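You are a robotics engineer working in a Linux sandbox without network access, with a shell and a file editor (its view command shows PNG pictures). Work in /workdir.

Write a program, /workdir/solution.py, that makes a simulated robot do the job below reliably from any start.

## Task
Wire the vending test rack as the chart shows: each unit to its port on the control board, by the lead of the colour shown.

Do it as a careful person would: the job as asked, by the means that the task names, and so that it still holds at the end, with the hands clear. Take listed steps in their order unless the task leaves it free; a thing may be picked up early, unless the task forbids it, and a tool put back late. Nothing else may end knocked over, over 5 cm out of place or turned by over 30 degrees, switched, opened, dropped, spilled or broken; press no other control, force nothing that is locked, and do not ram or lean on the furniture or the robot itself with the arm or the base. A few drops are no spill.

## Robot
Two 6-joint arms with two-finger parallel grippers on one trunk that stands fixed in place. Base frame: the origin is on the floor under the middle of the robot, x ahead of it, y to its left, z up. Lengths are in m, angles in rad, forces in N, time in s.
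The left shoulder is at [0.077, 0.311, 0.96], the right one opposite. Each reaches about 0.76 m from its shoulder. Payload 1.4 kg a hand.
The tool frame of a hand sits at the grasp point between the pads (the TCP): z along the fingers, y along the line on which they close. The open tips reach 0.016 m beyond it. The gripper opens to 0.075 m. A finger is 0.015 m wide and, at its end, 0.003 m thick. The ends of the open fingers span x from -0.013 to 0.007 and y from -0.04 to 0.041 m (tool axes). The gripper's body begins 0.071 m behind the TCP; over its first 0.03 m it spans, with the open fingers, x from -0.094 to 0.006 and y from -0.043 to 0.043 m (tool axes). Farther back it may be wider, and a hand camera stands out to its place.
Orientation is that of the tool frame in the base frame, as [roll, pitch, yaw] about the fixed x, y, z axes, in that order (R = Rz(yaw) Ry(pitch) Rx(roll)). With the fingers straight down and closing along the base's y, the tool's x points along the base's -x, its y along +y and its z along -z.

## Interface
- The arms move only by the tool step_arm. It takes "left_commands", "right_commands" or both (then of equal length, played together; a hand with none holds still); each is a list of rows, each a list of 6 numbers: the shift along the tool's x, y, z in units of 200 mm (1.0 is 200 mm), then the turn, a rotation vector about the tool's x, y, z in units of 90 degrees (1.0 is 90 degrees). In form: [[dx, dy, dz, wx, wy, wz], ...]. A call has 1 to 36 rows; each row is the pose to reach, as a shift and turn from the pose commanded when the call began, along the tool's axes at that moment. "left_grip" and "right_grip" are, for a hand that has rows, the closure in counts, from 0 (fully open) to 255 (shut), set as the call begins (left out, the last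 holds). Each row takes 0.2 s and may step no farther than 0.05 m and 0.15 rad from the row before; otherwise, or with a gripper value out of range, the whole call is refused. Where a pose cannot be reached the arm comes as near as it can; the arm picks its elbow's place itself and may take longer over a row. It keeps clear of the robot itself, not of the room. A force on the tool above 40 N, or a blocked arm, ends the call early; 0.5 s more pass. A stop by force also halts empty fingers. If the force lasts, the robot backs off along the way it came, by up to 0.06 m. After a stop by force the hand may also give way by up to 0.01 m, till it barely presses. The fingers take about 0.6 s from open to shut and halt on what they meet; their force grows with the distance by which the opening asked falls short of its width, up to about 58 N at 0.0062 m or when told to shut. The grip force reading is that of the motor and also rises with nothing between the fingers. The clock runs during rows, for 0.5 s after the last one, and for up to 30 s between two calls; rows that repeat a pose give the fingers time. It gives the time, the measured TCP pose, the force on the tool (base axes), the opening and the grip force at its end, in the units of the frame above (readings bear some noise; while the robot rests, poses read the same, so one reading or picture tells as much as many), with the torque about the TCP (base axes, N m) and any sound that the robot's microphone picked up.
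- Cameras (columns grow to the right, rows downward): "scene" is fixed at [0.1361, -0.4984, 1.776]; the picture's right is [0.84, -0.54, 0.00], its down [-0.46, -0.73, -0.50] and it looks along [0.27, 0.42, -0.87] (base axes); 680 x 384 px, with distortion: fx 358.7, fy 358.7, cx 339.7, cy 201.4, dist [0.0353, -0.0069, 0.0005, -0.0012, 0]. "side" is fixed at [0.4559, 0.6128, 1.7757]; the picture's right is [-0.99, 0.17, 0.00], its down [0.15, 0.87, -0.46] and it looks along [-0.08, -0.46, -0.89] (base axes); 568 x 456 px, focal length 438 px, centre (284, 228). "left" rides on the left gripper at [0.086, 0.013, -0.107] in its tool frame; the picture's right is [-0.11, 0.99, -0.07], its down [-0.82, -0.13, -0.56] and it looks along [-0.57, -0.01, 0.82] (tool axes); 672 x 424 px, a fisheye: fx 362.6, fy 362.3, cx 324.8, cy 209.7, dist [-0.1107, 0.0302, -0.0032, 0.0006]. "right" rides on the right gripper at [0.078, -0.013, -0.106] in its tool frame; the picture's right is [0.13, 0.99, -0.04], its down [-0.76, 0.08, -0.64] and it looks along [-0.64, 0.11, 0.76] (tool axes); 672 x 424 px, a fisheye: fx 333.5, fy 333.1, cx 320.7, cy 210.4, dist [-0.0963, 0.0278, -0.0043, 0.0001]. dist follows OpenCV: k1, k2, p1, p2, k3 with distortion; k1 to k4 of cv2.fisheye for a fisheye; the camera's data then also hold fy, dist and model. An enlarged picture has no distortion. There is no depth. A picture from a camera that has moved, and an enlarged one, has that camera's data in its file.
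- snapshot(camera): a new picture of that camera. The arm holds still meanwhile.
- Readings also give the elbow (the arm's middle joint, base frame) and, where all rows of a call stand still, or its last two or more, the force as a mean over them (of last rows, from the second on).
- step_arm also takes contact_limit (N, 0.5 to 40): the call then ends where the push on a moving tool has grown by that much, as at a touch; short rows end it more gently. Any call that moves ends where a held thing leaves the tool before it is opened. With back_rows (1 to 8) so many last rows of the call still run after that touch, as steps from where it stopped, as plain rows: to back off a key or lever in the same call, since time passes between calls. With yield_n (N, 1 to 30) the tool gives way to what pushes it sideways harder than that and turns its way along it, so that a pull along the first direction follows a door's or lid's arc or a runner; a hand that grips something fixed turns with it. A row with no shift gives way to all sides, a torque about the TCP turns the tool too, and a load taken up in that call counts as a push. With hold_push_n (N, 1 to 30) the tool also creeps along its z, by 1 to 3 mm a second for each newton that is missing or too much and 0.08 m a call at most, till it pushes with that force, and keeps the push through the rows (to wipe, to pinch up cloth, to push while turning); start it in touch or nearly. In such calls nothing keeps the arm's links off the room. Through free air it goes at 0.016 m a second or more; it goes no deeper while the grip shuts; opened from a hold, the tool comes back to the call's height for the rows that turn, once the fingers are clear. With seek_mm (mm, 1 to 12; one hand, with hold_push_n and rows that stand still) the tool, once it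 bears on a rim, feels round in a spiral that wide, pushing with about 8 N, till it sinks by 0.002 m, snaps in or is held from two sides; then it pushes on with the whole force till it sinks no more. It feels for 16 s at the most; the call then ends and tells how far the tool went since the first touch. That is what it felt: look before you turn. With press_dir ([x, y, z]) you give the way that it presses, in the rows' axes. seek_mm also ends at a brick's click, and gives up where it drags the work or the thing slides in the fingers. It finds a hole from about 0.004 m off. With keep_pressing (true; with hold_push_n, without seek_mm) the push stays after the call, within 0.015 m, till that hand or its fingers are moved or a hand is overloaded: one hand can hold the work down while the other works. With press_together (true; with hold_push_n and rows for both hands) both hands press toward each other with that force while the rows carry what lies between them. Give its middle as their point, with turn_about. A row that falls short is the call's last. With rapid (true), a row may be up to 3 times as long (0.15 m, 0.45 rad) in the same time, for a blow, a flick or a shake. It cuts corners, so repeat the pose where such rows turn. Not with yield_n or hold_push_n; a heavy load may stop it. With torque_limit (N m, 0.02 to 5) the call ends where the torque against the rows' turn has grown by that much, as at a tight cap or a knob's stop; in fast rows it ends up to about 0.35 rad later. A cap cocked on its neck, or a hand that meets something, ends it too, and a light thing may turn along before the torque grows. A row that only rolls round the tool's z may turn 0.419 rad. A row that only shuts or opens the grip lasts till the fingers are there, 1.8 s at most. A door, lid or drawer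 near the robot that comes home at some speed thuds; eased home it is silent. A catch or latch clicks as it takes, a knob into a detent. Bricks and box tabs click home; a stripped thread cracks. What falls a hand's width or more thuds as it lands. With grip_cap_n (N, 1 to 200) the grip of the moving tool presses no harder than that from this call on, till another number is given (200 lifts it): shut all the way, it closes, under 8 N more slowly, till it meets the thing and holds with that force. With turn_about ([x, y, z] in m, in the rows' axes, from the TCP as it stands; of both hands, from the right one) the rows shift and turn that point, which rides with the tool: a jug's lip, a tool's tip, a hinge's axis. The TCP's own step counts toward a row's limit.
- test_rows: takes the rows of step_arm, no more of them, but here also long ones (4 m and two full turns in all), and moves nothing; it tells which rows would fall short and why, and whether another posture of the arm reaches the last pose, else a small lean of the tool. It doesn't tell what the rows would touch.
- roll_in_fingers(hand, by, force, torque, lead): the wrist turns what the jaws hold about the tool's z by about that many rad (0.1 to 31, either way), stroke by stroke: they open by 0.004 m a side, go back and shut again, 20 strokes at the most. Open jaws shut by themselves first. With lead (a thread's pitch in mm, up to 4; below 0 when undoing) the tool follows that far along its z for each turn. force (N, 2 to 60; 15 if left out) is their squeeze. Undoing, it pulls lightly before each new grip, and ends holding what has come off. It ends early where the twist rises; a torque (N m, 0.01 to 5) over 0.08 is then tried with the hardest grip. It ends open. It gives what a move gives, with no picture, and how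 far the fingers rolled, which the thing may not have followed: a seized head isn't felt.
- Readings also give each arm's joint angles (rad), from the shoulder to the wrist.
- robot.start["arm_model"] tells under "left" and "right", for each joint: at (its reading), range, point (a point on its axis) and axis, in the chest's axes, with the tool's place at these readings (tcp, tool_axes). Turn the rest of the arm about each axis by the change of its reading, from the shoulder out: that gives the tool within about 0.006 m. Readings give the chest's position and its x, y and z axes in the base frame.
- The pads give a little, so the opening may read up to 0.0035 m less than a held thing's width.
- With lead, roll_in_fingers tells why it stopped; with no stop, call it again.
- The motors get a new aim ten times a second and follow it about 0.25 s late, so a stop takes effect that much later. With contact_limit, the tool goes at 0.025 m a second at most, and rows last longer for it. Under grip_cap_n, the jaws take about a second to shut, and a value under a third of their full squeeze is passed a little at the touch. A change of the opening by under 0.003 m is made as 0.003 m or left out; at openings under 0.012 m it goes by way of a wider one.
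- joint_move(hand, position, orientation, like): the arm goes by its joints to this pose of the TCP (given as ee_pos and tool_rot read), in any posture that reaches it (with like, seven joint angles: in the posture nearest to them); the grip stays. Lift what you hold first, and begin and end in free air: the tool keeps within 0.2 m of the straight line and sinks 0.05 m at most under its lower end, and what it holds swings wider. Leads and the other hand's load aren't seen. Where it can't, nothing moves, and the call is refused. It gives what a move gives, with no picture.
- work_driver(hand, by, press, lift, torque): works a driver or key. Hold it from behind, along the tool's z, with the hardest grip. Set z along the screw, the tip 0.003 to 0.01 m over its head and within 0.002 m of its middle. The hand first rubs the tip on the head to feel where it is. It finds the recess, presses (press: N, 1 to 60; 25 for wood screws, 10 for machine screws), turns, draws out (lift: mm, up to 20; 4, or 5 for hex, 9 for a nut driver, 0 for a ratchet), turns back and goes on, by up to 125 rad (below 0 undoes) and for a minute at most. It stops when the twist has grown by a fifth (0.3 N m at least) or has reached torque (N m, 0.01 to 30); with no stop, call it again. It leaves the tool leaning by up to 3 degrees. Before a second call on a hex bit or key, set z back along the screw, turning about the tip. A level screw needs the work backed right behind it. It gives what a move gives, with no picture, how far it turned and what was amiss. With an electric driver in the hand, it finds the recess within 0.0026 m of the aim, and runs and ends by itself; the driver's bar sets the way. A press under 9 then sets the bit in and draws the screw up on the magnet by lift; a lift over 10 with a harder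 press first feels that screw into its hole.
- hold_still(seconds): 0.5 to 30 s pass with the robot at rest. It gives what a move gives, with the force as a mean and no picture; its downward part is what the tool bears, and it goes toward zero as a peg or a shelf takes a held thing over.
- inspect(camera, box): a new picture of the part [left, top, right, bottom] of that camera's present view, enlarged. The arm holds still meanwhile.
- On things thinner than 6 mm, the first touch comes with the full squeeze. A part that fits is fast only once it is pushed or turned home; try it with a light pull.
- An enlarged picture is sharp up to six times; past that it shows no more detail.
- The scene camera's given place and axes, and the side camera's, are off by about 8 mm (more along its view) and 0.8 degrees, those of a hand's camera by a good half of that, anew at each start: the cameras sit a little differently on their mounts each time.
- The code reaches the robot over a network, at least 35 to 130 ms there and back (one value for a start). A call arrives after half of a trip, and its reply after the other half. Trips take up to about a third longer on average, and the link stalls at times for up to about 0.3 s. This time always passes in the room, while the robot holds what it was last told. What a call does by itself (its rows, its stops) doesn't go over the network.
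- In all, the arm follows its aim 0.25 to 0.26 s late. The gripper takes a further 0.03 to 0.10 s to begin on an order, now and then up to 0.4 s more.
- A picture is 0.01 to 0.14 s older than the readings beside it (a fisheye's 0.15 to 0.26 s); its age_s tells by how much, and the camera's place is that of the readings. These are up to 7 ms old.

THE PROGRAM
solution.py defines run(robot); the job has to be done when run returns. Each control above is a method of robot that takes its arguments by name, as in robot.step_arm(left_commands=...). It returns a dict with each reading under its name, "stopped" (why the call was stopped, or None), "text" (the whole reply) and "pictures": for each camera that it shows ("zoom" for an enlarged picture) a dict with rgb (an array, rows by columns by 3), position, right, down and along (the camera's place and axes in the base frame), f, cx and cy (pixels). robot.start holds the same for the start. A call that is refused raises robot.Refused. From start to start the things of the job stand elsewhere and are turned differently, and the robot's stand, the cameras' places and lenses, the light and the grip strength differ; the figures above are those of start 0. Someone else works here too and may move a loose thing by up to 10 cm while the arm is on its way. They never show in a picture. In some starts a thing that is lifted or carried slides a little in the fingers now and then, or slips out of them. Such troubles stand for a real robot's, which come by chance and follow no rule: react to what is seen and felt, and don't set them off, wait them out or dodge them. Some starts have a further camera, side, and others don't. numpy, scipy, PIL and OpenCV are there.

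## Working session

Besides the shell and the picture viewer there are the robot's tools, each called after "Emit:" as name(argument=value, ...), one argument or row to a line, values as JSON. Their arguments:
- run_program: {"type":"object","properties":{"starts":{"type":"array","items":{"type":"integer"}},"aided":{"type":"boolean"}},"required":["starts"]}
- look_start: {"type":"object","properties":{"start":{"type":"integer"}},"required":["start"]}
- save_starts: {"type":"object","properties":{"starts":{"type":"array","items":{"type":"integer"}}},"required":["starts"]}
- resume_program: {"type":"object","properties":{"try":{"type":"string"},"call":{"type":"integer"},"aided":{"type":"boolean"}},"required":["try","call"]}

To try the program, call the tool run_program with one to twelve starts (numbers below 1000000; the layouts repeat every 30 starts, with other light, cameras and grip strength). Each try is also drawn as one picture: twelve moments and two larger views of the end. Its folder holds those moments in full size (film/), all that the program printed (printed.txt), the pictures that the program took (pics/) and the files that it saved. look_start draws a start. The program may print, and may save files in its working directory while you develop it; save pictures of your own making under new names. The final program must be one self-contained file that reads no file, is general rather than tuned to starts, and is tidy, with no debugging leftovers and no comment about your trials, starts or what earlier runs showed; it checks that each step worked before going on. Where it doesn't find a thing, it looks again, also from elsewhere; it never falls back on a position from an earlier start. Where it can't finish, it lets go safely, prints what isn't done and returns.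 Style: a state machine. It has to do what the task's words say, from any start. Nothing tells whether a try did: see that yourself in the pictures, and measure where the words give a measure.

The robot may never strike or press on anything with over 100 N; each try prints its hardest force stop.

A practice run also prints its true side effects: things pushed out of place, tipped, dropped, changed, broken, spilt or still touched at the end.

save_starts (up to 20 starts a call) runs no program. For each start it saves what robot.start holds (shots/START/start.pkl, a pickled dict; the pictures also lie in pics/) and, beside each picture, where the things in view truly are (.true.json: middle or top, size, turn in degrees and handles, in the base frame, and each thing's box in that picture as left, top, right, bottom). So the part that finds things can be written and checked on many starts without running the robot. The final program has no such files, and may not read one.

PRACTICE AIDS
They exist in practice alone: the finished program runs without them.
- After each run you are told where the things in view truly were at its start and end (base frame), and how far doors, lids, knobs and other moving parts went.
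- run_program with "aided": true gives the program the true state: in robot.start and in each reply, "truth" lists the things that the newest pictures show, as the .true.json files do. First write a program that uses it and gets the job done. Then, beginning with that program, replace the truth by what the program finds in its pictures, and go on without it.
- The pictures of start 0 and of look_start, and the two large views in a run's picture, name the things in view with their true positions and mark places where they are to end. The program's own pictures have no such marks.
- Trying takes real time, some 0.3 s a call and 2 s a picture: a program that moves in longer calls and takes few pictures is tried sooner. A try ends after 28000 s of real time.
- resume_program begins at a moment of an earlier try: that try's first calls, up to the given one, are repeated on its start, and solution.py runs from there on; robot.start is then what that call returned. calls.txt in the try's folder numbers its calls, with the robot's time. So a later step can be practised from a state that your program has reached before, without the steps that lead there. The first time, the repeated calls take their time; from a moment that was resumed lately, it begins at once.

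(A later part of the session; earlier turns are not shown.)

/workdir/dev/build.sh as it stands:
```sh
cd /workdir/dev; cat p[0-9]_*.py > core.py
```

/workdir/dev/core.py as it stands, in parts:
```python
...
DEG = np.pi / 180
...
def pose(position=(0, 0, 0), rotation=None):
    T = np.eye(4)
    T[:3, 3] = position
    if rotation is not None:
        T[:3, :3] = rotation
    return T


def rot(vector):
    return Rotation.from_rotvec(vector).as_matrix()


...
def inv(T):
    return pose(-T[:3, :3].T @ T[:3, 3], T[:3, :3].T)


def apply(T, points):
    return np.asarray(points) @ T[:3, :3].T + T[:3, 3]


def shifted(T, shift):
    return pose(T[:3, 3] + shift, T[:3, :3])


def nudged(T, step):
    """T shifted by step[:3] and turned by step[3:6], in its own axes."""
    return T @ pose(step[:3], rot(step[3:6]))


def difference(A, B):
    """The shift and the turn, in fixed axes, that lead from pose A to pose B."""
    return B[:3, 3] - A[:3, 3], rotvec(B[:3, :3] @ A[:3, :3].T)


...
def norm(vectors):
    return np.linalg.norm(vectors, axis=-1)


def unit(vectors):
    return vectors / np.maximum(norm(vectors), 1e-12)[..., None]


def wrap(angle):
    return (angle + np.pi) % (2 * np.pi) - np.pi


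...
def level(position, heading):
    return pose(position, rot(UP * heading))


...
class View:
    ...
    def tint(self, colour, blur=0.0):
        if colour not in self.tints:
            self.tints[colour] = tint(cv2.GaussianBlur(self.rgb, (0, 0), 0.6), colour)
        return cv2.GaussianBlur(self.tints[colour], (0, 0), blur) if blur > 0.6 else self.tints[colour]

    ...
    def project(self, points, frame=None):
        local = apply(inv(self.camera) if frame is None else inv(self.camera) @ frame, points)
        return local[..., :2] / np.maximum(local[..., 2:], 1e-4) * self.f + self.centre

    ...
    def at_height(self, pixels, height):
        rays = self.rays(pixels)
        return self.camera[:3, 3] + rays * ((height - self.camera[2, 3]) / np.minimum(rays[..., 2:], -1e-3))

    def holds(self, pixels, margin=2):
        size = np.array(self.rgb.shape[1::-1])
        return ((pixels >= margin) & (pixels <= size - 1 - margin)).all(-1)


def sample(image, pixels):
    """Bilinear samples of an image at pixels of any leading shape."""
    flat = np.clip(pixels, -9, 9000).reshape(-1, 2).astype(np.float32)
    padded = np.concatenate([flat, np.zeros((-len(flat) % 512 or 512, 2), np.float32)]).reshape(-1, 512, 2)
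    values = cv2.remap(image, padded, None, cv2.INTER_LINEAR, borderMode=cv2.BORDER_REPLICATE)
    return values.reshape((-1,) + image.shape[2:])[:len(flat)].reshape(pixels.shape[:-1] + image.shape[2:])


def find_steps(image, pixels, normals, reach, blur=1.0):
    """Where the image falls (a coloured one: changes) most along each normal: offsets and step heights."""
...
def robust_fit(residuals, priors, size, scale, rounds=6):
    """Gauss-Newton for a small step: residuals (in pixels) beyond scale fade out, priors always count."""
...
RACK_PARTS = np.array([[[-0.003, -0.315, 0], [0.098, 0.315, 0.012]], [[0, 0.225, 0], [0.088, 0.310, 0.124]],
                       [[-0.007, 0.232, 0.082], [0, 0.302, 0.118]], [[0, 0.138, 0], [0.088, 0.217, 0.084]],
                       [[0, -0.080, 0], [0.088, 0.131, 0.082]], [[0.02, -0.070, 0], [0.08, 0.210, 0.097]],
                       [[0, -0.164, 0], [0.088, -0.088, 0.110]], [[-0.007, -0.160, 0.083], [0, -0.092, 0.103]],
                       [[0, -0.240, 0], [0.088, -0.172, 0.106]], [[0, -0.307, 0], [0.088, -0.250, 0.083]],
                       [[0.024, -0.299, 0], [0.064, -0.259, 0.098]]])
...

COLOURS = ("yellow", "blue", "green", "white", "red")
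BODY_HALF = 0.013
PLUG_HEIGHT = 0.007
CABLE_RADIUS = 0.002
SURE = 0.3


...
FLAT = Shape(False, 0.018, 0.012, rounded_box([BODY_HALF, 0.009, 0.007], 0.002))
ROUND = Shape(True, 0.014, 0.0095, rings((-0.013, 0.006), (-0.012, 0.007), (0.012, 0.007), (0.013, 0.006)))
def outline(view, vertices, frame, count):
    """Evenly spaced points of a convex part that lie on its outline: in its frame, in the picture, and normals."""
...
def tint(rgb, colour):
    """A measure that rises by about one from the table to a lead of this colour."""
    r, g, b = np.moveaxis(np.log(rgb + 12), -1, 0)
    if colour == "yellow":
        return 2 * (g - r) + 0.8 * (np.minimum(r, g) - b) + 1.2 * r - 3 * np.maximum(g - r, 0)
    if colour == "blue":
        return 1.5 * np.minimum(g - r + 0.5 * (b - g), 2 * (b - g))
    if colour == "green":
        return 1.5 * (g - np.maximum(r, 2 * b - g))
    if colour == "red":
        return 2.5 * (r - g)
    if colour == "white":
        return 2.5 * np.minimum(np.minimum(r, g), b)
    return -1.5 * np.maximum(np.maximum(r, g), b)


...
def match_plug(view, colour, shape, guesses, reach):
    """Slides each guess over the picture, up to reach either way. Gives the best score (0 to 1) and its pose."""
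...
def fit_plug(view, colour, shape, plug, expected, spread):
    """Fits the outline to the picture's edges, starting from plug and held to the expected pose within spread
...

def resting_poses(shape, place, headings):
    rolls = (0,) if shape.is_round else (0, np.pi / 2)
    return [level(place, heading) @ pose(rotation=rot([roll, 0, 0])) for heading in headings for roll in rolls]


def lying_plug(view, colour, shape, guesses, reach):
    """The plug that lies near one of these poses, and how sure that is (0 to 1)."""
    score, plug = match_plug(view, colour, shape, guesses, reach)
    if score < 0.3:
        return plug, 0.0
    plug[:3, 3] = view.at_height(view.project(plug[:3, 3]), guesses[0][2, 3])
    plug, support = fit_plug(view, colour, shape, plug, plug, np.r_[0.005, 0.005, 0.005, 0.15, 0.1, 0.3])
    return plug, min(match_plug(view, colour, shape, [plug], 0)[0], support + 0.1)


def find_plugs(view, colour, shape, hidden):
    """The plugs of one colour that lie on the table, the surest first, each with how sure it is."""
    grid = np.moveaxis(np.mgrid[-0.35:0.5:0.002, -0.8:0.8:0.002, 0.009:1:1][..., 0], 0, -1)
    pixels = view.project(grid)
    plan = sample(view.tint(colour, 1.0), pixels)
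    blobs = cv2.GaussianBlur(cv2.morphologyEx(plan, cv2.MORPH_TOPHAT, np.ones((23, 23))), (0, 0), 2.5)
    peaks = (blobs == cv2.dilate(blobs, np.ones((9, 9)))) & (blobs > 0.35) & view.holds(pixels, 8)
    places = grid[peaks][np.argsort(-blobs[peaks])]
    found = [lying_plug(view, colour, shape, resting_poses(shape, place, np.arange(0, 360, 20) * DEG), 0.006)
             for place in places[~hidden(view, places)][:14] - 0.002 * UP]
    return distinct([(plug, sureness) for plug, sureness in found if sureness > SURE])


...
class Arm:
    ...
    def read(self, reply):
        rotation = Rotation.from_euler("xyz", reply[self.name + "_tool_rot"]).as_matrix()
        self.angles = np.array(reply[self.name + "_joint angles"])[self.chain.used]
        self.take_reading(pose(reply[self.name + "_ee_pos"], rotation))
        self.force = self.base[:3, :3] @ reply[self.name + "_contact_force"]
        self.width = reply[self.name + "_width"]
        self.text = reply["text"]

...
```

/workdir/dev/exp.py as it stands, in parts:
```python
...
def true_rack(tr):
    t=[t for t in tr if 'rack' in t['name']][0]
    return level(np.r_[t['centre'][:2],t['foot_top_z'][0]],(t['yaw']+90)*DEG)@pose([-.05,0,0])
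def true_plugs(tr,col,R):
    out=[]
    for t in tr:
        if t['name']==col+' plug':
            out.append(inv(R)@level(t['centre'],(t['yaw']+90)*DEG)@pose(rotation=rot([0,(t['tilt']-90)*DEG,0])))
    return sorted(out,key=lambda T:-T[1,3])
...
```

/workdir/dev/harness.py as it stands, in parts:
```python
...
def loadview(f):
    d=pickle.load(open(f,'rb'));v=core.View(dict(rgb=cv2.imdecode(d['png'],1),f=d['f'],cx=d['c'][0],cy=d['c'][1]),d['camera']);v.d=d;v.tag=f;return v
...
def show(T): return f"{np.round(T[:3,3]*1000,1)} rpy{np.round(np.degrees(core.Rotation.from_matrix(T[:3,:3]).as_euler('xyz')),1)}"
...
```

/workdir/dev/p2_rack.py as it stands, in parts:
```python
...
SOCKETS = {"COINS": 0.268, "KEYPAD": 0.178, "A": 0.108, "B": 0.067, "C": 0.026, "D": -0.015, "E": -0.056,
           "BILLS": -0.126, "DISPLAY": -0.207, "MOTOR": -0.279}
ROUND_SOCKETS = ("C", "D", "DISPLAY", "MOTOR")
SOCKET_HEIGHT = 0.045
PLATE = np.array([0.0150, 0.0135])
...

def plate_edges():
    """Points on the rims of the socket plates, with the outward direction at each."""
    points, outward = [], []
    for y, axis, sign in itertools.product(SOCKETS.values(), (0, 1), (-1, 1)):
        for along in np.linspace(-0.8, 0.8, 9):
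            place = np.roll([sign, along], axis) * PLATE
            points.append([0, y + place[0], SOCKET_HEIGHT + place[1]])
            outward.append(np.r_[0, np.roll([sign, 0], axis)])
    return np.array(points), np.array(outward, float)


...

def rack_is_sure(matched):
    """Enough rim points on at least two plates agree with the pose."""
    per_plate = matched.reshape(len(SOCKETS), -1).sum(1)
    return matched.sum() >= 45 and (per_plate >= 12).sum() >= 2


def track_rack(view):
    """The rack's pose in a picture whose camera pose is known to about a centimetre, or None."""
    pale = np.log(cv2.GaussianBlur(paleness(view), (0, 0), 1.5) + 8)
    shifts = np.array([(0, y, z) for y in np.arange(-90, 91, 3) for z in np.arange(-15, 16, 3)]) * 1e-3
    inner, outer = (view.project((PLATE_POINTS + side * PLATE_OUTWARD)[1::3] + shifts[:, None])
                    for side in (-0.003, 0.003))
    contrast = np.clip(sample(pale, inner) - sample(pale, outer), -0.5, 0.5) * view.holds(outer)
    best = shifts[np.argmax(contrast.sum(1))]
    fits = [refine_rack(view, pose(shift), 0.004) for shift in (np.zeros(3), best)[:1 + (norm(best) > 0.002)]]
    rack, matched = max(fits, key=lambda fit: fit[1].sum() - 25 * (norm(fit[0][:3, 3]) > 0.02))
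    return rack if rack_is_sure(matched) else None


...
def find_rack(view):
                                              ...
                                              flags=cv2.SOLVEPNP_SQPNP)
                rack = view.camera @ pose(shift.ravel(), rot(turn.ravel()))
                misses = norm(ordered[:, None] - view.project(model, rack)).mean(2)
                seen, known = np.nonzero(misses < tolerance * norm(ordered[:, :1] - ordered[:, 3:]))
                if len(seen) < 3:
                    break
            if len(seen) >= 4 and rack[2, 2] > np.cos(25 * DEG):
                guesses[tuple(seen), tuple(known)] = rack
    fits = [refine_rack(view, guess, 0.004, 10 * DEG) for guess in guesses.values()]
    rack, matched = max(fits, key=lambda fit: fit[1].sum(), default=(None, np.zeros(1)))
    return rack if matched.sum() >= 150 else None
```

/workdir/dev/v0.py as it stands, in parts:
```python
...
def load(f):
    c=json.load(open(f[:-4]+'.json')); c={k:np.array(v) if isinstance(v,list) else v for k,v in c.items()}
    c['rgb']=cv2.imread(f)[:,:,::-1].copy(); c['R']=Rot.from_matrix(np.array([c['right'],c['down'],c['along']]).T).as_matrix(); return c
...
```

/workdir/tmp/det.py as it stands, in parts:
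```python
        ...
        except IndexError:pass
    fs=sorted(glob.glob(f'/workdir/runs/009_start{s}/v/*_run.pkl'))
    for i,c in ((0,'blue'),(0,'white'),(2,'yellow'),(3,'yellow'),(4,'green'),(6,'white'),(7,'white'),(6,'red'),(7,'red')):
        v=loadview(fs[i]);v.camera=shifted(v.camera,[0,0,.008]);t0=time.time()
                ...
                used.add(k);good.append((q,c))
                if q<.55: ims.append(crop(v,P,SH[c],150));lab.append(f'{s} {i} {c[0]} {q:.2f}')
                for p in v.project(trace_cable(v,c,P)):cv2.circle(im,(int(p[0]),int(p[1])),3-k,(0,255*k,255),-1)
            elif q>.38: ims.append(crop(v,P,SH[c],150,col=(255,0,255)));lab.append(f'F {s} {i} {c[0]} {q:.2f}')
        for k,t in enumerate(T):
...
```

```bash
cd /workdir && python3 - <<'E'
s=open('dev/p2_rack.py').read()
a=s.index("def plate_edges");b=s.index("def rack_is_sure")
s=s[:a]+'''def rims(rectangles):
    """Points on the rims of rectangles (middle and half size, in y and z), with the outward direction at each."""
    points, outward = [], []
    for (middle, half), axis, sign in itertools.product(rectangles, (0, 1), (-1, 1)):
        for along in np.linspace(-0.8, 0.8, 9):
            points.append(np.r_[0, middle + np.roll([sign, along], axis) * half])
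            outward.append(np.r_[0, np.roll([sign, 0], axis)])
    return np.array(points), np.array(outward, float)


PLATE_POINTS, PLATE_OUTWARD = rims([((y, SOCKET_HEIGHT), PLATE) for y in SOCKETS.values()])


def paleness(view):
    return view.rgb[..., :2].min(-1)


def fit_rims(view, points, darkward, face, reach, tilt_spread):
    """Fits the rims on a flat face to the picture from a near guess. Gives its pose and the matched points."""
    pale = paleness(view)
    guess, swell, matched = face, 0.0, np.zeros(len(points), bool)
    for span in (reach, reach / 2, reach / 4, 0, 0):
        pixels = view.project(points, face)
        along = unit(view.project(points + 1e-3 * np.cross([1, 0, 0], darkward), face) - pixels)
        across = view.project(points + 1e-3 * darkward, face) - pixels
        across -= along * (across * along).sum(1, keepdims=True)
        seen = view.holds(pixels, 5)
        if seen.sum() < 20:
            return face, np.zeros_like(matched)
        normals = unit(across)
        span = max(2.5, span * 1e3 * np.median(norm(across[seen])))
        offsets, heights = find_steps(pale, pixels, normals, span)
        found = pixels + offsets[:, None] * normals
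        use = seen & (heights > np.maximum(10, 0.22 * sample(pale, found - 2 * normals)))
        if use.sum() < 20:
            return face, np.zeros_like(matched)

        def residuals(step):
            moved = view.project(points[use], nudged(face, step))
            return ((moved - found[use]) * normals[use]).sum(1) + swell + step[6]

        def priors(step):
            shift, turn = difference(guess, nudged(face, step))
            return np.r_[shift / 0.03, turn / tilt_spread, (swell + step[6]) / 0.3]

        step, errors = robust_fit(residuals, priors, 7, max(0.4, span / 6))
        face, swell = nudged(face, step), swell + step[6]
        matched = use.copy()
        matched[use] = np.abs(errors) < 0.7
    return face, matched


def refine_rack(view, rack, tilt_spread=3 * DEG):
    return fit_rims(view, PLATE_POINTS, PLATE_OUTWARD, rack, 0.004, tilt_spread)


'''+s[b:]
s=s.replace("refine_rack(view, pose(shift), 0.004)","refine_rack(view, pose(shift))").replace("refine_rack(view, guess, 0.004, 10 * DEG)","refine_rack(view, guess, 10 * DEG)")
s=s.rstrip('\n')+'\n\n\n'
open('dev/p2_rack.py','w').write(s)
E
mv dev/p4_arm.py dev/p5_arm.py; mv dev/p3_plug.py dev/p4_plug.py
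cat > dev/p3_chart.py <<'E'
# ---------------------------------------------------------------------------------------------- chart and table

UNITS = ("COINS", "KEYPAD", "BILLS", "DISPLAY", "MOTOR")
PORTS = ("A", "B", "C", "D", "E")
INKS = {"yellow": (1.0, 0.9, 0.3), "blue": (0.3, 0.48, 0.92), "green": (0.3, 0.68, 0.42), "white": (1.0, 1.0, 1.0),
        "red": (0.86, 0.3, 0.24)}
CHART_FACE = pose([-0.085, 0, 0], rot([0, 30 * DEG, 0]))
CHART_SHEET = np.array([[[0, -0.21, 0], [0.006, 0.21, 0.307]]])
CHART_ROWS = 0.229 - 0.038 * np.arange(5)
UNIT_BOXES = [((0.1348, z), (0.0583, 0.016)) for z in CHART_ROWS]
PORT_BOXES = [((-0.1578, z), (0.0248, 0.016)) for z in CHART_ROWS]
BARS = [((-0.028, z - 0.009), (0.08, 0.003)) for z in CHART_ROWS]
BOX_POINTS, BOX_OUTWARD = rims(UNIT_BOXES + PORT_BOXES)


def find_chart(view):
    """The pose of the chart's face, found by its dark boxes, or None."""
    pale = np.log(cv2.GaussianBlur(paleness(view), (0, 0), 2.0) + 8)
    places = np.mgrid[0.15:0.37:0.008, -0.2:0.25:0.008, 0:1].reshape(3, -1).T
    guesses = []
    for heading in np.arange(-24, 25, 3) * DEG:
        face = level([0, 0, 0], heading) @ CHART_FACE
        inner, outer = (view.project(apply(face, BOX_POINTS + side * BOX_OUTWARD)[1::3] + places[:, None])
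                        for side in (-0.003, 0.003))
        scores = (np.clip(sample(pale, outer) - sample(pale, inner), -0.5, 0.5) * view.holds(outer)).sum(1)
        guesses.append((scores.max(), shifted(face, places[np.argmax(scores)])))
    fits = [fit_rims(view, BOX_POINTS, -BOX_OUTWARD, guess, 0.006, 3 * DEG)
            for _, guess in sorted(guesses, key=lambda guess: -guess[0])[:4]]
    face, matched = max(fits, key=lambda fit: fit[1].sum())
    return face if matched.mean() > 0.6 else None


def cut_out(view, face, rectangle, inset=0.0):
    """An upright picture of a rectangle on a flat face."""
    (y, z), (half_y, half_z) = rectangle[0], np.subtract(rectangle[1], inset)
    zs, ys = np.mgrid[z + half_z:z - half_z:-0.0005, y + half_y:y - half_y:-0.0005]
    return sample(view.rgb, view.project(np.stack([0 * ys, ys, zs], -1), face))


def lettering(ink, letters):
    """Light lettering, cropped and scaled to a pattern that can be compared."""
    left, top, width, height = cv2.boundingRect((ink >= np.percentile(ink, [20, 99]).mean()).astype(np.uint8))
    pattern = cv2.resize(ink[top:top + height, left:left + width], (16 * letters, 20), interpolation=cv2.INTER_AREA)
    pattern = cv2.GaussianBlur(pattern, (0, 0), 1.2)
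    return unit((pattern - pattern.mean()).ravel())


def typeset(word):
    glyphs = []
    for letter in word:
        glyph = np.zeros((90, 90), np.uint8)
        cv2.putText(glyph, letter, (8, 76), cv2.FONT_HERSHEY_SIMPLEX, 2.6, 255, 11)
        glyphs += [glyph[:, glyph.any(0)], np.zeros((90, 8), np.uint8)]
    return np.hstack(glyphs).astype(np.float32)


def assign(likeness, names, least):
    """A different name for each row, or None if one of them is too unlike its row."""
    rows, columns = linear_sum_assignment(-np.array(likeness))
    return [names[column] for column in columns] if np.array(likeness)[rows, columns].min() > least else None


def read_words(view, face, boxes, words):
    inks = [cut_out(view, face, box, 0.0015).mean(-1) for box in boxes]
    return assign([[lettering(ink, len(word)) @ lettering(typeset(word), len(word)) for word in words]
                   for ink in inks], words, 0.45)


def read_chart(view, face):
    """The chart's rows as (unit, colour, port), or None if they cannot all be read."""
    bars = np.array([np.median(cut_out(view, face, bar), (0, 1)) for bar in BARS])
    paper = np.percentile(cut_out(view, face, ((-0.028, 0.153), (0.08, 0.09))), 80, (0, 1))
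    columns = (read_words(view, face, UNIT_BOXES, UNITS),
               assign(-norm(bars[:, None] / paper - list(INKS.values())), list(INKS), -0.35),
               read_words(view, face, PORT_BOXES, PORTS))
    if None in columns or any((a in ROUND_SOCKETS) != (b in ROUND_SOCKETS) for a, _, b in zip(*columns)):
        return None
    return list(zip(*columns))


def find_table(views):
    """The middle and the radius of the round table, whose top is warmer in colour than the floor."""
    grid = np.moveaxis(np.mgrid[-0.6:1.3:0.005, -1:1:0.005, 0:1][..., 0], 0, -1)
    slope = np.zeros(grid.shape[:2] + (2,), np.float32)
    for view in views:
        pixels = view.project(grid)
        warmth = cv2.GaussianBlur(sample(view.tint("table"), pixels), (0, 0), 1.5)
        slope += np.stack(np.gradient(warmth), -1) * ndimage.minimum_filter(view.holds(pixels), 7)[..., None]
    turns = np.linspace(0, 2 * np.pi, 90, endpoint=False)
    spokes = np.stack([np.cos(turns), np.sin(turns)], 1)
    best = np.array([0.35, 0.0, 0.6])
    for span, step in (([0.2, 0.24, 0.12], 0.015), ([0.015] * 3, 0.003)):
        circles = best + np.array(list(itertools.product(*[np.arange(-reach, reach + 1e-6, step) for reach in span])))
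        edge = (circles[:, None, :2] + circles[:, None, 2:] * spokes - grid[0, 0, :2]) / 0.005
        best = circles[np.argmin((sample(slope, edge[..., ::-1]) * spokes).sum((1, 2)))]
    return best[:2], best[2]


E
python3 - <<'E'
s=open('/workdir/dev/p4_plug.py').read()
s=s.replace('''    if colour == "white":
        return 2.5''','''    if colour == "table":
        return np.clip(r - (g + b) / 2, 0.05, 0.3)
    if colour == "white":
        return 2.5''').rstrip('\n')+'\n\n\n'
open('/workdir/dev/p4_plug.py','w').write(s)
E
sh dev/build.sh; cat > tmp/t.py <<'E'
import sys,glob; sys.path.insert(0,'/workdir/dev')
from exp import *
import core
_a=core.assign
def assign(l,n,least):
    l=np.array(l);r,c=linear_sum_assignment(-l);m=l.copy();m[r,c]=-9;print('[%.2f %.2f]'%(l[r,c].min(),(l[r,c]-m.max(1)).min()),end=' ');return _a(l,n,least)
core.assign=assign
print(cv2.__version__)
for s in (0,1,2,4,6,8,9,11,12,14,15,22):
    al=sorted(glob.glob(f'/workdir/runs/009_start{s}/v/*.pkl'))
    def L(f):
        v=loadview(f);v.camera=shifted(v.camera,[0,0,.008]);return v
    fs=[f for f in al if '_run' in f]
    for i in (1,5):
        v=L(fs[i]);t=time.time();F=find_chart(v)
        if F is None:print(s,i,None);continue
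        r=read_chart(v,F);print(s,i,show(F@inv(CHART_FACE)),r and ''.join(a[0]+b[0]+c for a,b,c in r),round(time.time()-t,1))
    cs=[f for f in al if 'calib' in f];t=time.time();V=[L(f) for f in cs[1:5]+cs[6:]]
    a=find_table(V);b=find_table([L(f) for f in fs]);print('   table',a,b,apply(inv(V[0].d['base']),np.r_[b[0],0]),round(time.time()-t,1))
E
python3 tmp/t.py
```

```text
4.12.0
[0.55 0.36] [-0.07 0.48] [0.93 0.22] 0 1 [242.9  77.7   0.5] rpy[-0.   0.1  2.7] CyBKbABgEDwCMrD 0.5
[0.57 0.40] [-0.06 0.49] [0.93 0.23] 0 5 [241.2  74.2  -2.1] rpy[-0.2  0.4  2.3] CyBKbABgEDwCMrD 0.5
   table (array([ 0.39 , -0.021]), np.float64(0.636)) (array([0.372, 0.012]), np.float64(0.603)) [0.8201 0.0834 0.7411] 0.5
[0.55 0.37] [-0.08 0.47] [0.93 0.22] 1 1 [244.9  29.5   1.8] rpy[ 0.4 -0.5  3.4] CyBKbABgEDwCMrD 0.5
[0.51 0.31] [-0.12 0.47] [0.93 0.22] 1 5 [242.8  24.4   0.3] rpy[-0.  -0.2  2.9] CyBKbABgEDwCMrD 0.5
   table (array([0.39 , 0.171]), np.float64(0.504)) (array([0.363, 0.027]), np.float64(0.609)) [0.9296 0.047  0.7377] 0.4
[0.52 0.32] [-0.21 0.32] [0.93 0.22] 2 1 [233.1  44.    1.4] rpy[-0.1 -0.1 -1.7] CyBKbABgEDwCMrD 0.5
[0.53 0.34] [-0.18 0.36] [0.71 0.14] 2 5 [233.7  41.2   2.2] rpy[-0.2 -0.  -2.1] CyBKbABgEDwCMrD 0.5
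   table (array([0.351, 0.009]), np.float64(0.594)) (array([ 0.354, -0.012]), np.float64(0.606)) [0.8693 0.0409 0.7441] 0.5
[0.55 0.37] [-0.17 0.36] [0.48 0.12] 4 1 [220.3   2.8   1.1] rpy[-0.1 -0.3 -3.5] CyBKbABgEDwCMrD 0.5
[0.55 0.37] [-0.12 0.36] [0.31 0.02] 4 5 [220.4   0.8   2. ] rpy[-0.1 -0.2 -3.8] None 0.4
   table (array([0.423, 0.168]), np.float64(0.516)) (array([ 0.351, -0.012]), np.float64(0.606)) [ 0.8758 -0.0466  0.7311] 0.4
[0.51 0.32] [-0.05 0.48] [0.54 0.14] 6 1 [221.2   6.9   1.3] rpy[ 0.1 -0.2  0.5] CyBKbABgEDwCMrD 0.5
[0.56 0.38] [-0.04 0.48] [0.52 0.14] 6 5 [221.8   4.6   1.8] rpy[-0.  -0.2  0.1] CyBKbABgEDwCMrD 0.5
   table (array([0.363, 0.012]), np.float64(0.603)) (array([0.366, 0.003]), np.float64(0.606)) [0.8939 0.042  0.7395] 0.5
[0.58 0.39] [-0.13 0.34] [0.93 0.20] 8 1 [245.2  -2.9   1.7] rpy[0.  0.1 1.4] CyBKbABgEDwCMrD 0.5
[0.50 0.31] [-0.15 0.30] [0.93 0.22] 8 5 [245.3  -3.4   0. ] rpy[-0.1  0.4  1.1] CyBKbABgEDwCMrD 0.4
   table (array([ 0.39 , -0.015]), np.float64(0.618)) (array([ 0.369, -0.009]), np.float64(0.6)) [0.8085 0.0479 0.7509] 0.4
[0.52 0.35] [-0.09 0.43] [0.59 0.15] 9 1 [226.7  -5.3   1. ] rpy[ 0.2 -0.1 -0.2] CyBKbABgEDwCMrD 0.4
[0.50 0.30] [-0.09 0.43] [0.59 0.15] 9 5 [226.5  -8.9   1.5] rpy[-0.2 -0.1 -0.7] CyBKbABgEDwCMrD 0.4
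   table (array([ 0.333, -0.033]), np.float64(0.633)) (array([ 0.33 , -0.006]), np.float64(0.603)) [ 0.8207 -0.0071  0.7482] 0.5
[0.56 0.40] [-0.20 0.31] [0.93 0.22] 11 1 [247.5 -10.5   0.1] rpy[0.2 0.1 4.6] CyBKbABgEDwCMrD 0.4
[0.53 0.34] [-0.19 0.34] [0.93 0.23] 11 5 [247.9 -14.4   1.1] rpy[-0.1  0.   4.1] CyBKbABgEDwCMrD 0.5
   table (array([ 0.375, -0.045]), np.float64(0.6599999999999999)) (array([0.351, 0.015]), np.float64(0.603)) [ 0.8524 -0.0068  0.751 ] 0.4
[0.52 0.34] [-0.22 0.28] [0.93 0.22] 12 1 [246.3  22.    2.7] rpy[ 0.  -0.2  0.1] CyBKbABgEDwCMrD 0.4
[0.52 0.33] [-0.22 0.28] [0.90 0.16] 12 5 [246.9  17.2   2.9] rpy[-0.1 -0.1 -0.4] CyBKbABgEDwCMrD 0.4
   table (array([0.384, 0.006]), np.float64(0.609)) (array([ 0.366, -0.006]), np.float64(0.606)) [0.7904 0.1002 0.7386] 0.5
[0.53 0.34] [-0.07 0.46] [0.93 0.23] 14 1 [244.   90.5   1.8] rpy[-0.2 -0.1  2.3] CyBKbABgEDwCMrD 0.5
[0.56 0.38] [-0.08 0.43] [0.93 0.23] 14 5 [242.   88.2   0.3] rpy[-0.2  0.2  1.9] CyBKbABgEDwCMrD 0.5
   table (array([0.396, 0.009]), np.float64(0.627)) (array([0.357, 0.027]), np.float64(0.603)) [0.8277 0.0493 0.7493] 0.4
[0.57 0.40] [-0.08 0.40] [0.46 0.12] 15 1 [229.5 -34.1   1.8] rpy[-0.  -0.2 -3.1] CyBKbABgEDwCMrD 0.5
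[0.55 0.36] [-0.09 0.40] [0.56 0.15] 15 5 [229.4 -38.9   1.1] rpy[-0.5  0.1 -3.6] CyBKbABgEDwCMrD 0.4
   table (array([ 0.354, -0.021]), np.float64(0.603)) (array([ 0.345, -0.018]), np.float64(0.606)) [0.8065 0.0709 0.7503] 0.5
[0.51 0.33] [-0.10 0.45] [0.70 0.15] 22 1 [239.7 -48.2   1.6] rpy[ 0.1 -0.1 -0.5] CyBKbABgEDwCMrD 0.5
[0.59 0.42] [-0.17 0.35] [0.87 0.20] 22 5 [239.4 -52.4   2. ] rpy[-0.1 -0.2 -1. ] CyBKbABgEDwCMrD 0.4
   table (array([0.414, 0.042]), np.float64(0.546)) (array([ 0.366, -0.009]), np.float64(0.612)) [ 0.8553 -0.1077  0.7486] 0.5
```

```bash
cd /workdir && sed -i 's/for ink in inks\], words, 0.45)/for ink in inks], words, 0.38)/' dev/p3_chart.py && cat > dev/p6_scene.py <<'E'
# ---------------------------------------------------------------------------------------------- room for the hand

FINGER_PROFILE = np.array([[-0.094, -0.070], [-0.094, -0.061], [-0.077, -0.057], [-0.057, -0.047], [-0.040, -0.033],
                           [-0.023, -0.015], [-0.013, 0], [0, 0.016], [0.006, 0.016], [0.006, 0], [0.006, -0.02],
                           [0.006, -0.045], [0.006, -0.070]])


def hand_spheres(arm, width):
    """Middles (in the tool's frame) and radii of spheres that stand for fingers, gripper body and camera."""
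    profile = np.concatenate([FINGER_PROFILE, (FINGER_PROFILE[1:] + FINGER_PROFILE[:-1]) / 2])
    fingers = [[x, sign * (width / 2 + np.interp(-z, [-0.016, 0, 0.06], [0.003, 0.006, 0.025])), z, 0]
               for x, z in profile for sign in (-1, 1)]
    body = itertools.product((-0.072, -0.044, -0.016), (-0.022, 0.022), (-0.093, -0.125), [0.024])
    wrist = [[-0.044, 0, z, 0.04] for z in (-0.16, -0.2, -0.24)]
    camera = np.linspace([*arm.mount[:3, 3], 0.02], [0, 0, -0.13, 0.012], 5)
    spheres = np.array([*fingers, *body, *wrist, *camera])
    return spheres[:, :3], spheres[:, 3]


def box_distance(points, frame, boxes):
    """The distance from each point to the nearest of these boxes (below zero: inside it)."""
    local = apply(inv(frame), points).astype(np.float32)
    nearest = np.inf
    for low, high in boxes.astype(np.float32):
        out = np.maximum(low - local, local - high)
        nearest = np.minimum(nearest, norm(np.maximum(out, 0)) + np.minimum(out.max(-1), 0))
    return nearest


def seat(socket):
    """The pose of a plug that is home in this socket."""
    return pose([-BODY_HALF, SOCKETS[socket], SOCKET_HEIGHT])


class Scene:
    """What is known of the things round the rack."""

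    def __init__(self):
        self.chart = None
        self.table_middle, self.table_radius = np.zeros(3), np.inf
        self.loose = {colour: [] for colour in INKS}
        self.filled = set()

    def fixtures(self):
        return [(np.eye(4), RACK_PARTS)] + ([] if self.chart is None else [(self.chart, CHART_SHEET)])

    def inside_edge(self, places):
        return self.table_radius - norm((places - self.table_middle)[..., :2])

    def hidden(self, view, places):
        """Which places are off the table, or behind the rack or the chart as this camera sees them."""
        hidden = self.inside_edge(places) < 0
        for frame, boxes in self.fixtures():
            local = apply(inv(frame), places)[:, None]
            sight = apply(inv(frame), view.camera[:3, 3]) - local
            crossings = (boxes.transpose(1, 0, 2)[:, None] - local) / np.where(sight == 0, 1e-9, sight)
            hidden |= (np.maximum(crossings.min(0).max(-1), 0) < np.minimum(crossings.max(0).min(-1), 1)).any(1)
        return hidden

    def room(self, arm, poses, width, plugs=()):
        """The gap between the hand, at each of these poses, and the rack, the chart and the plugs."""
        middles, radii = hand_spheres(arm, width)
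        poses = np.asarray(poses)
        points = middles @ poses[:, :3, :3].transpose(0, 2, 1) + poses[:, None, :3, 3]
        things = self.fixtures() + [(plug, PLUG_BOX) for plug in [*plugs, *map(seat, self.filled)]]
        gaps = [box_distance(points, *thing) for thing in things] + [points[..., 2] + 0.02 * (radii == 0)]
        return (np.min(gaps, 0) - radii).min(1)

    def carry_over(self, change):
        """Moves all that is known into the frame of a rack that stands elsewhere."""
        self.chart = None if self.chart is None else change @ self.chart
        self.table_middle = apply(change, self.table_middle)
        self.loose = {colour: [change @ plug for plug in plugs] for colour, plugs in self.loose.items()}


E
python3 - <<'E'
s=open('/workdir/dev/p4_plug.py').read()
s=s.replace('COLOURS = ("yellow", "blue", "green", "white", "red")\n','').replace("CABLE_RADIUS = 0.002\n","PLUG_BOX = np.array([[[-0.03, -0.009, -0.007], [0.025, 0.009, 0.007]]])\nCABLE_RADIUS = 0.002\n")
open('/workdir/dev/p4_plug.py','w').write(s)
s=open('/workdir/tmp/det.py').read()
s=s.replace("    for i,c in ((0,'blue')","""    def L(f):
        v=loadview(f);v.camera=shifted(v.camera,[0,0,.008]);return v
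    sc=Scene();sc.chart=find_chart(L(fs[1]));m,sc.table_radius=find_table([L(f) for f in fs]);sc.table_middle=np.r_[m,0];hidden=sc.hidden
    for i,c in ((0,'blue')""").replace("if q<.55","if q<.62").replace("elif q>.38","elif q>.3")
open('/workdir/tmp/det.py','w').write(s)
E
sh dev/build.sh; time python3 tmp/det.py 0 1 2 4 6 8 9 11 12 14 15 22
```

```text
yellow [0.38 0.45 0.76 0.85]
blue [0.46 0.66 0.74 0.84]
green [0.63 0.73 0.87 0.92]
white [0.39 0.62 0.83 0.89]
red [0.64 0.76 0.84 0.89]
0.3533158302307129 397
real	0m45.284s
user	0m43.499s
sys	0m1.152s
```

View /workdir/tmp/a.png

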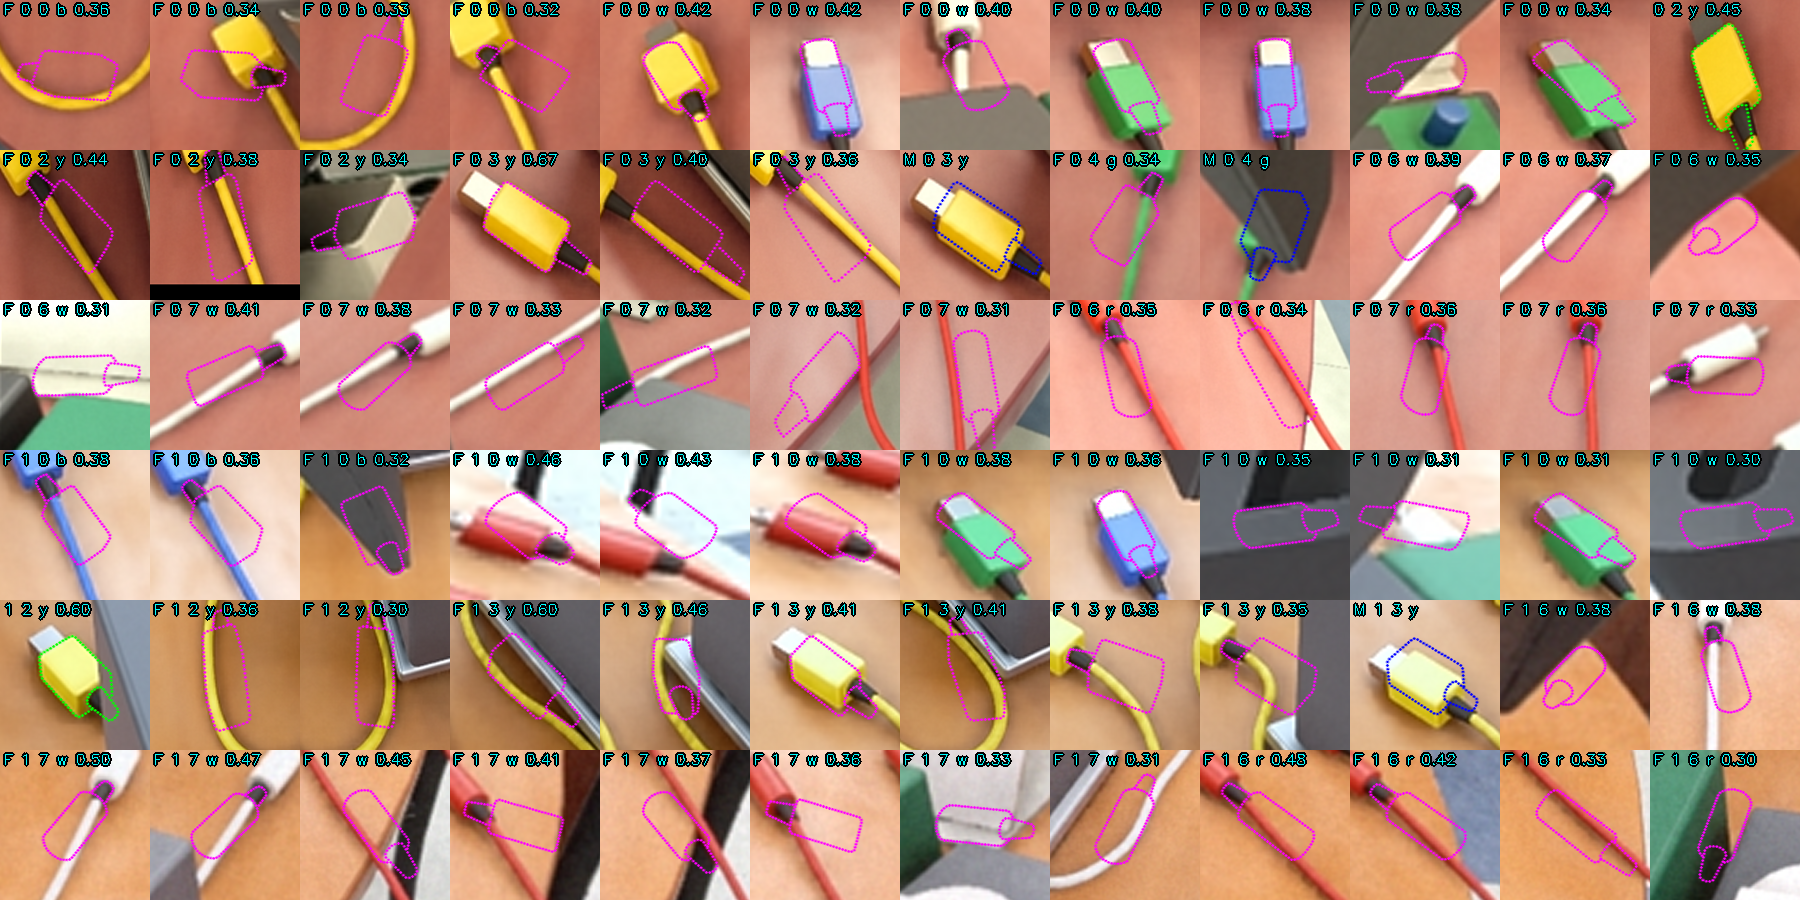

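```bash
cd /workdir && cat > tmp/col.py <<'E'
import sys,glob; sys.path.insert(0,'/workdir/dev')
from exp import *
SH=dict(yellow=FLAT,blue=FLAT,green=FLAT,white=ROUND,red=ROUND)
im=np.full((900,1500,3),255,np.uint8)
def dot(rgb,col,r=1):
    l=np.log(rgb+12)
    for a,b in zip(l[:,1]-l[:,0],l[:,1]-l[:,2]):cv2.circle(im,(int(750+a*450),int(620-b*380)),r,col,-1)
for a in np.arange(-1.6,1.61,.2):
    cv2.line(im,(int(750+a*450),0),(int(750+a*450),900),(220,220,220));cv2.putText(im,'%.1f'%a,(int(750+a*450),890),0,.4,(0,0,0))
    cv2.line(im,(0,int(620-a*380)),(1500,int(620-a*380)),(220,220,220));cv2.putText(im,'%.1f'%a,(0,int(620-a*380)),0,.4,(0,0,0))
C=dict(yellow=(200,180,0),blue=(0,0,255),green=(0,160,0),white=(0,200,200),red=(255,0,0))
for s in (0,1,2,4,6,8,9,11,12,14,15,22):
    for f in sorted(glob.glob(f'/workdir/runs/009_start{s}/v/*.pkl')):
        try:R=true_rack(pickle.load(open(f,'rb'))['truth']);break
        except IndexError:pass
    fs=sorted(glob.glob(f'/workdir/runs/009_start{s}/v/*_run.pkl'))
    for i,c in ((0,'blue'),(3,'yellow'),(4,'green'),(6,'white'),(7,'white'),(7,'red')):
        v=loadview(fs[i]);v.camera=shifted(v.camera,[0,0,.008])
        for T in true_plugs(v.d['truth'],c,R):
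            P,q=lying_plug(v,c,SH[c],[T],.012)
            if q<.55:continue
            _,p,n=outline(v,SH[c].body,P,12);m=p.mean(0)
            dot(sample(v.rgb,m+(p-m)*.6),C[c],2);dot(sample(v.rgb,m+(p-m)*2.2),(90,90,90))
            if c=='yellow':dot(sample(v.rgb,v.project([[.02,0,.003]],P)),(255,0,255),3)
cv2.imwrite('tmp/a.png',im[:,:,::-1])
E
python3 tmp/col.py
```

```text
(no output)
```

View /workdir/tmp/a.png

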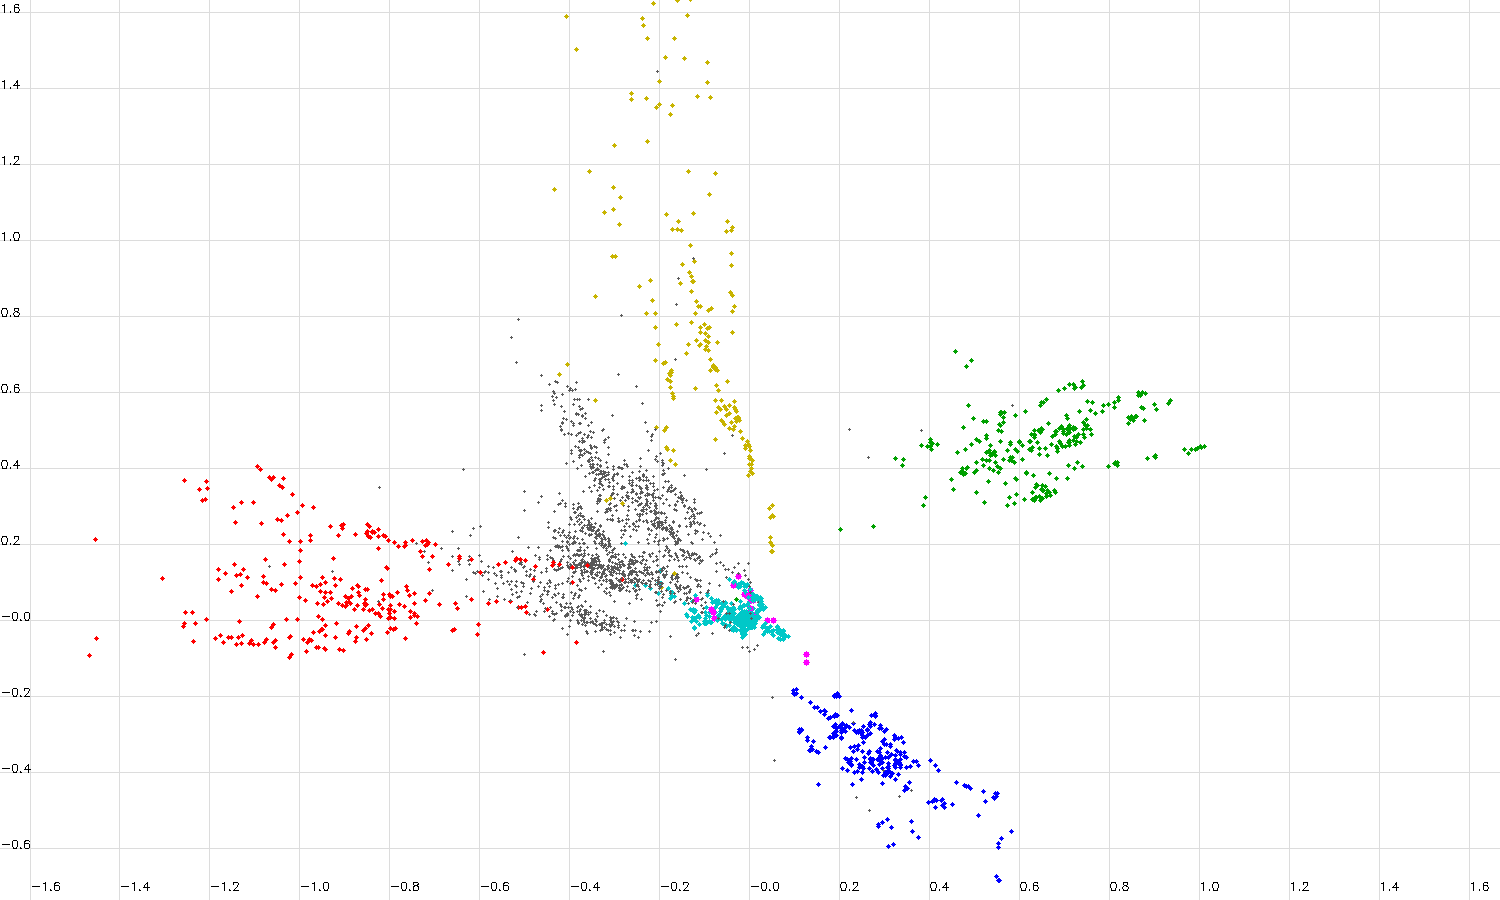

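```bash
cd /workdir && python3 - <<'E'
s=open('/workdir/dev/p4_plug.py').read()
a=s.index('    if colour == "yellow"');b=s.index('    if colour == "red"')
s=s[:a]+'''    if colour == "yellow":
        return 3.5 * np.clip(g - b - np.maximum(1.5 * (r - g), 2 * (g - r) - 0.15), -0.05, 0.5) + 0.3 * r
    if colour == "blue":
        return 3 * np.clip(np.minimum(g - r + 0.5 * (b - g), 2 * (b - g)), -0.1, 0.5)
    if colour == "green":
        return 2.5 * np.clip(g - np.maximum(r, 2 * b - g), -0.1, 0.6)
'''+s[b:]
s=s.replace('SURE = 0.3\n','SURE = 0.5\nHUES = {"yellow": 97 * DEG, "green": 38 * DEG, "blue": -57 * DEG, "red": 175 * DEG}\n')
s=s.replace('''def resting_poses''','''def filling(view, colour, shape, plug):
    """The share of the body's outline that is filled with this colour."""
    _, rim, _ = outline(view, shape.body, plug, 20)
    inside, around = (rim.mean(0) + (rim - rim.mean(0)) * np.reshape(sizes, (-1, 1, 1))
                      for sizes in ([0.2, 0.45, 0.7], [1.5, 1.8]))
    r, g, b = np.moveaxis(np.log(sample(view.rgb, inside) + 12), -1, 0)
    if colour in HUES:
        right_hue = np.abs(wrap(np.arctan2(g - b, g - r) - HUES[colour])) < 28 * DEG
    else:
        right_hue = np.hypot(g - b, g - r) < 0.27
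    image = view.tint(colour)
    return np.mean(right_hue & (sample(image, inside) > np.median(sample(image, around)) + 0.2))


def resting_poses''')
a=s.index("def resting_poses");b=s.index("def find_plugs")
s=s[:a]+'''def lying_plug(view, colour, shape, guesses, reach):
    """The plug that lies near one of these level poses, on a face or on its edge, and how sure that is (0 to 1)."""
    score, guess = match_plug(view, colour, shape, guesses, reach)
    if score < 0.3 or filling(view, colour, shape, guess) < 0.55:
        return guess, 0.0
    fits = []
    for roll in (0,) if shape.is_round else (0, np.pi / 2):
        height = guesses[0][2, 3] + np.sin(roll) * (shape.width / 2 - PLUG_HEIGHT)
        plug = pose(view.at_height(view.project(guess[:3, 3]), height), guess[:3, :3] @ rot([roll, 0, 0]))
        plug, support = fit_plug(view, colour, shape, plug, plug, np.r_[0.005, 0.005, 0.005, 0.15, 0.1, 0.3])
        score = min(match_plug(view, colour, shape, [plug], 0)[0], 2 * filling(view, colour, shape, plug) - 0.9)
        fits.append((support - 0.12 * roll, plug, min(score, support + 0.15)))
    return max(fits, key=lambda fit: fit[0])[1:]


'''+s[b:]
s=s.replace("resting_poses(shape, place, np.arange(0, 360, 20) * DEG)","[level(place, turn * DEG) for turn in range(0, 360, 20)]")
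open('/workdir/dev/p4_plug.py','w').write(s)
E
sh dev/build.sh; sed -i 's/^SH=dict/import core;core.SURE=.33\nSH=dict/' tmp/det.py; time python3 tmp/det.py 0 1 2 4 6 8 9 11 12 14 15 22
```

```text
yellow [0.43 0.55 0.8  0.9 ]
blue [0.53 0.67 0.85 0.91]
green [0.67 0.79 0.91 0.96]
white [0.39 0.63 0.83 0.89]
red [0.67 0.78 0.84 0.89]
0.30675196647644043 53
real	0m34.080s
user	0m33.242s
sys	0m1.134s
```

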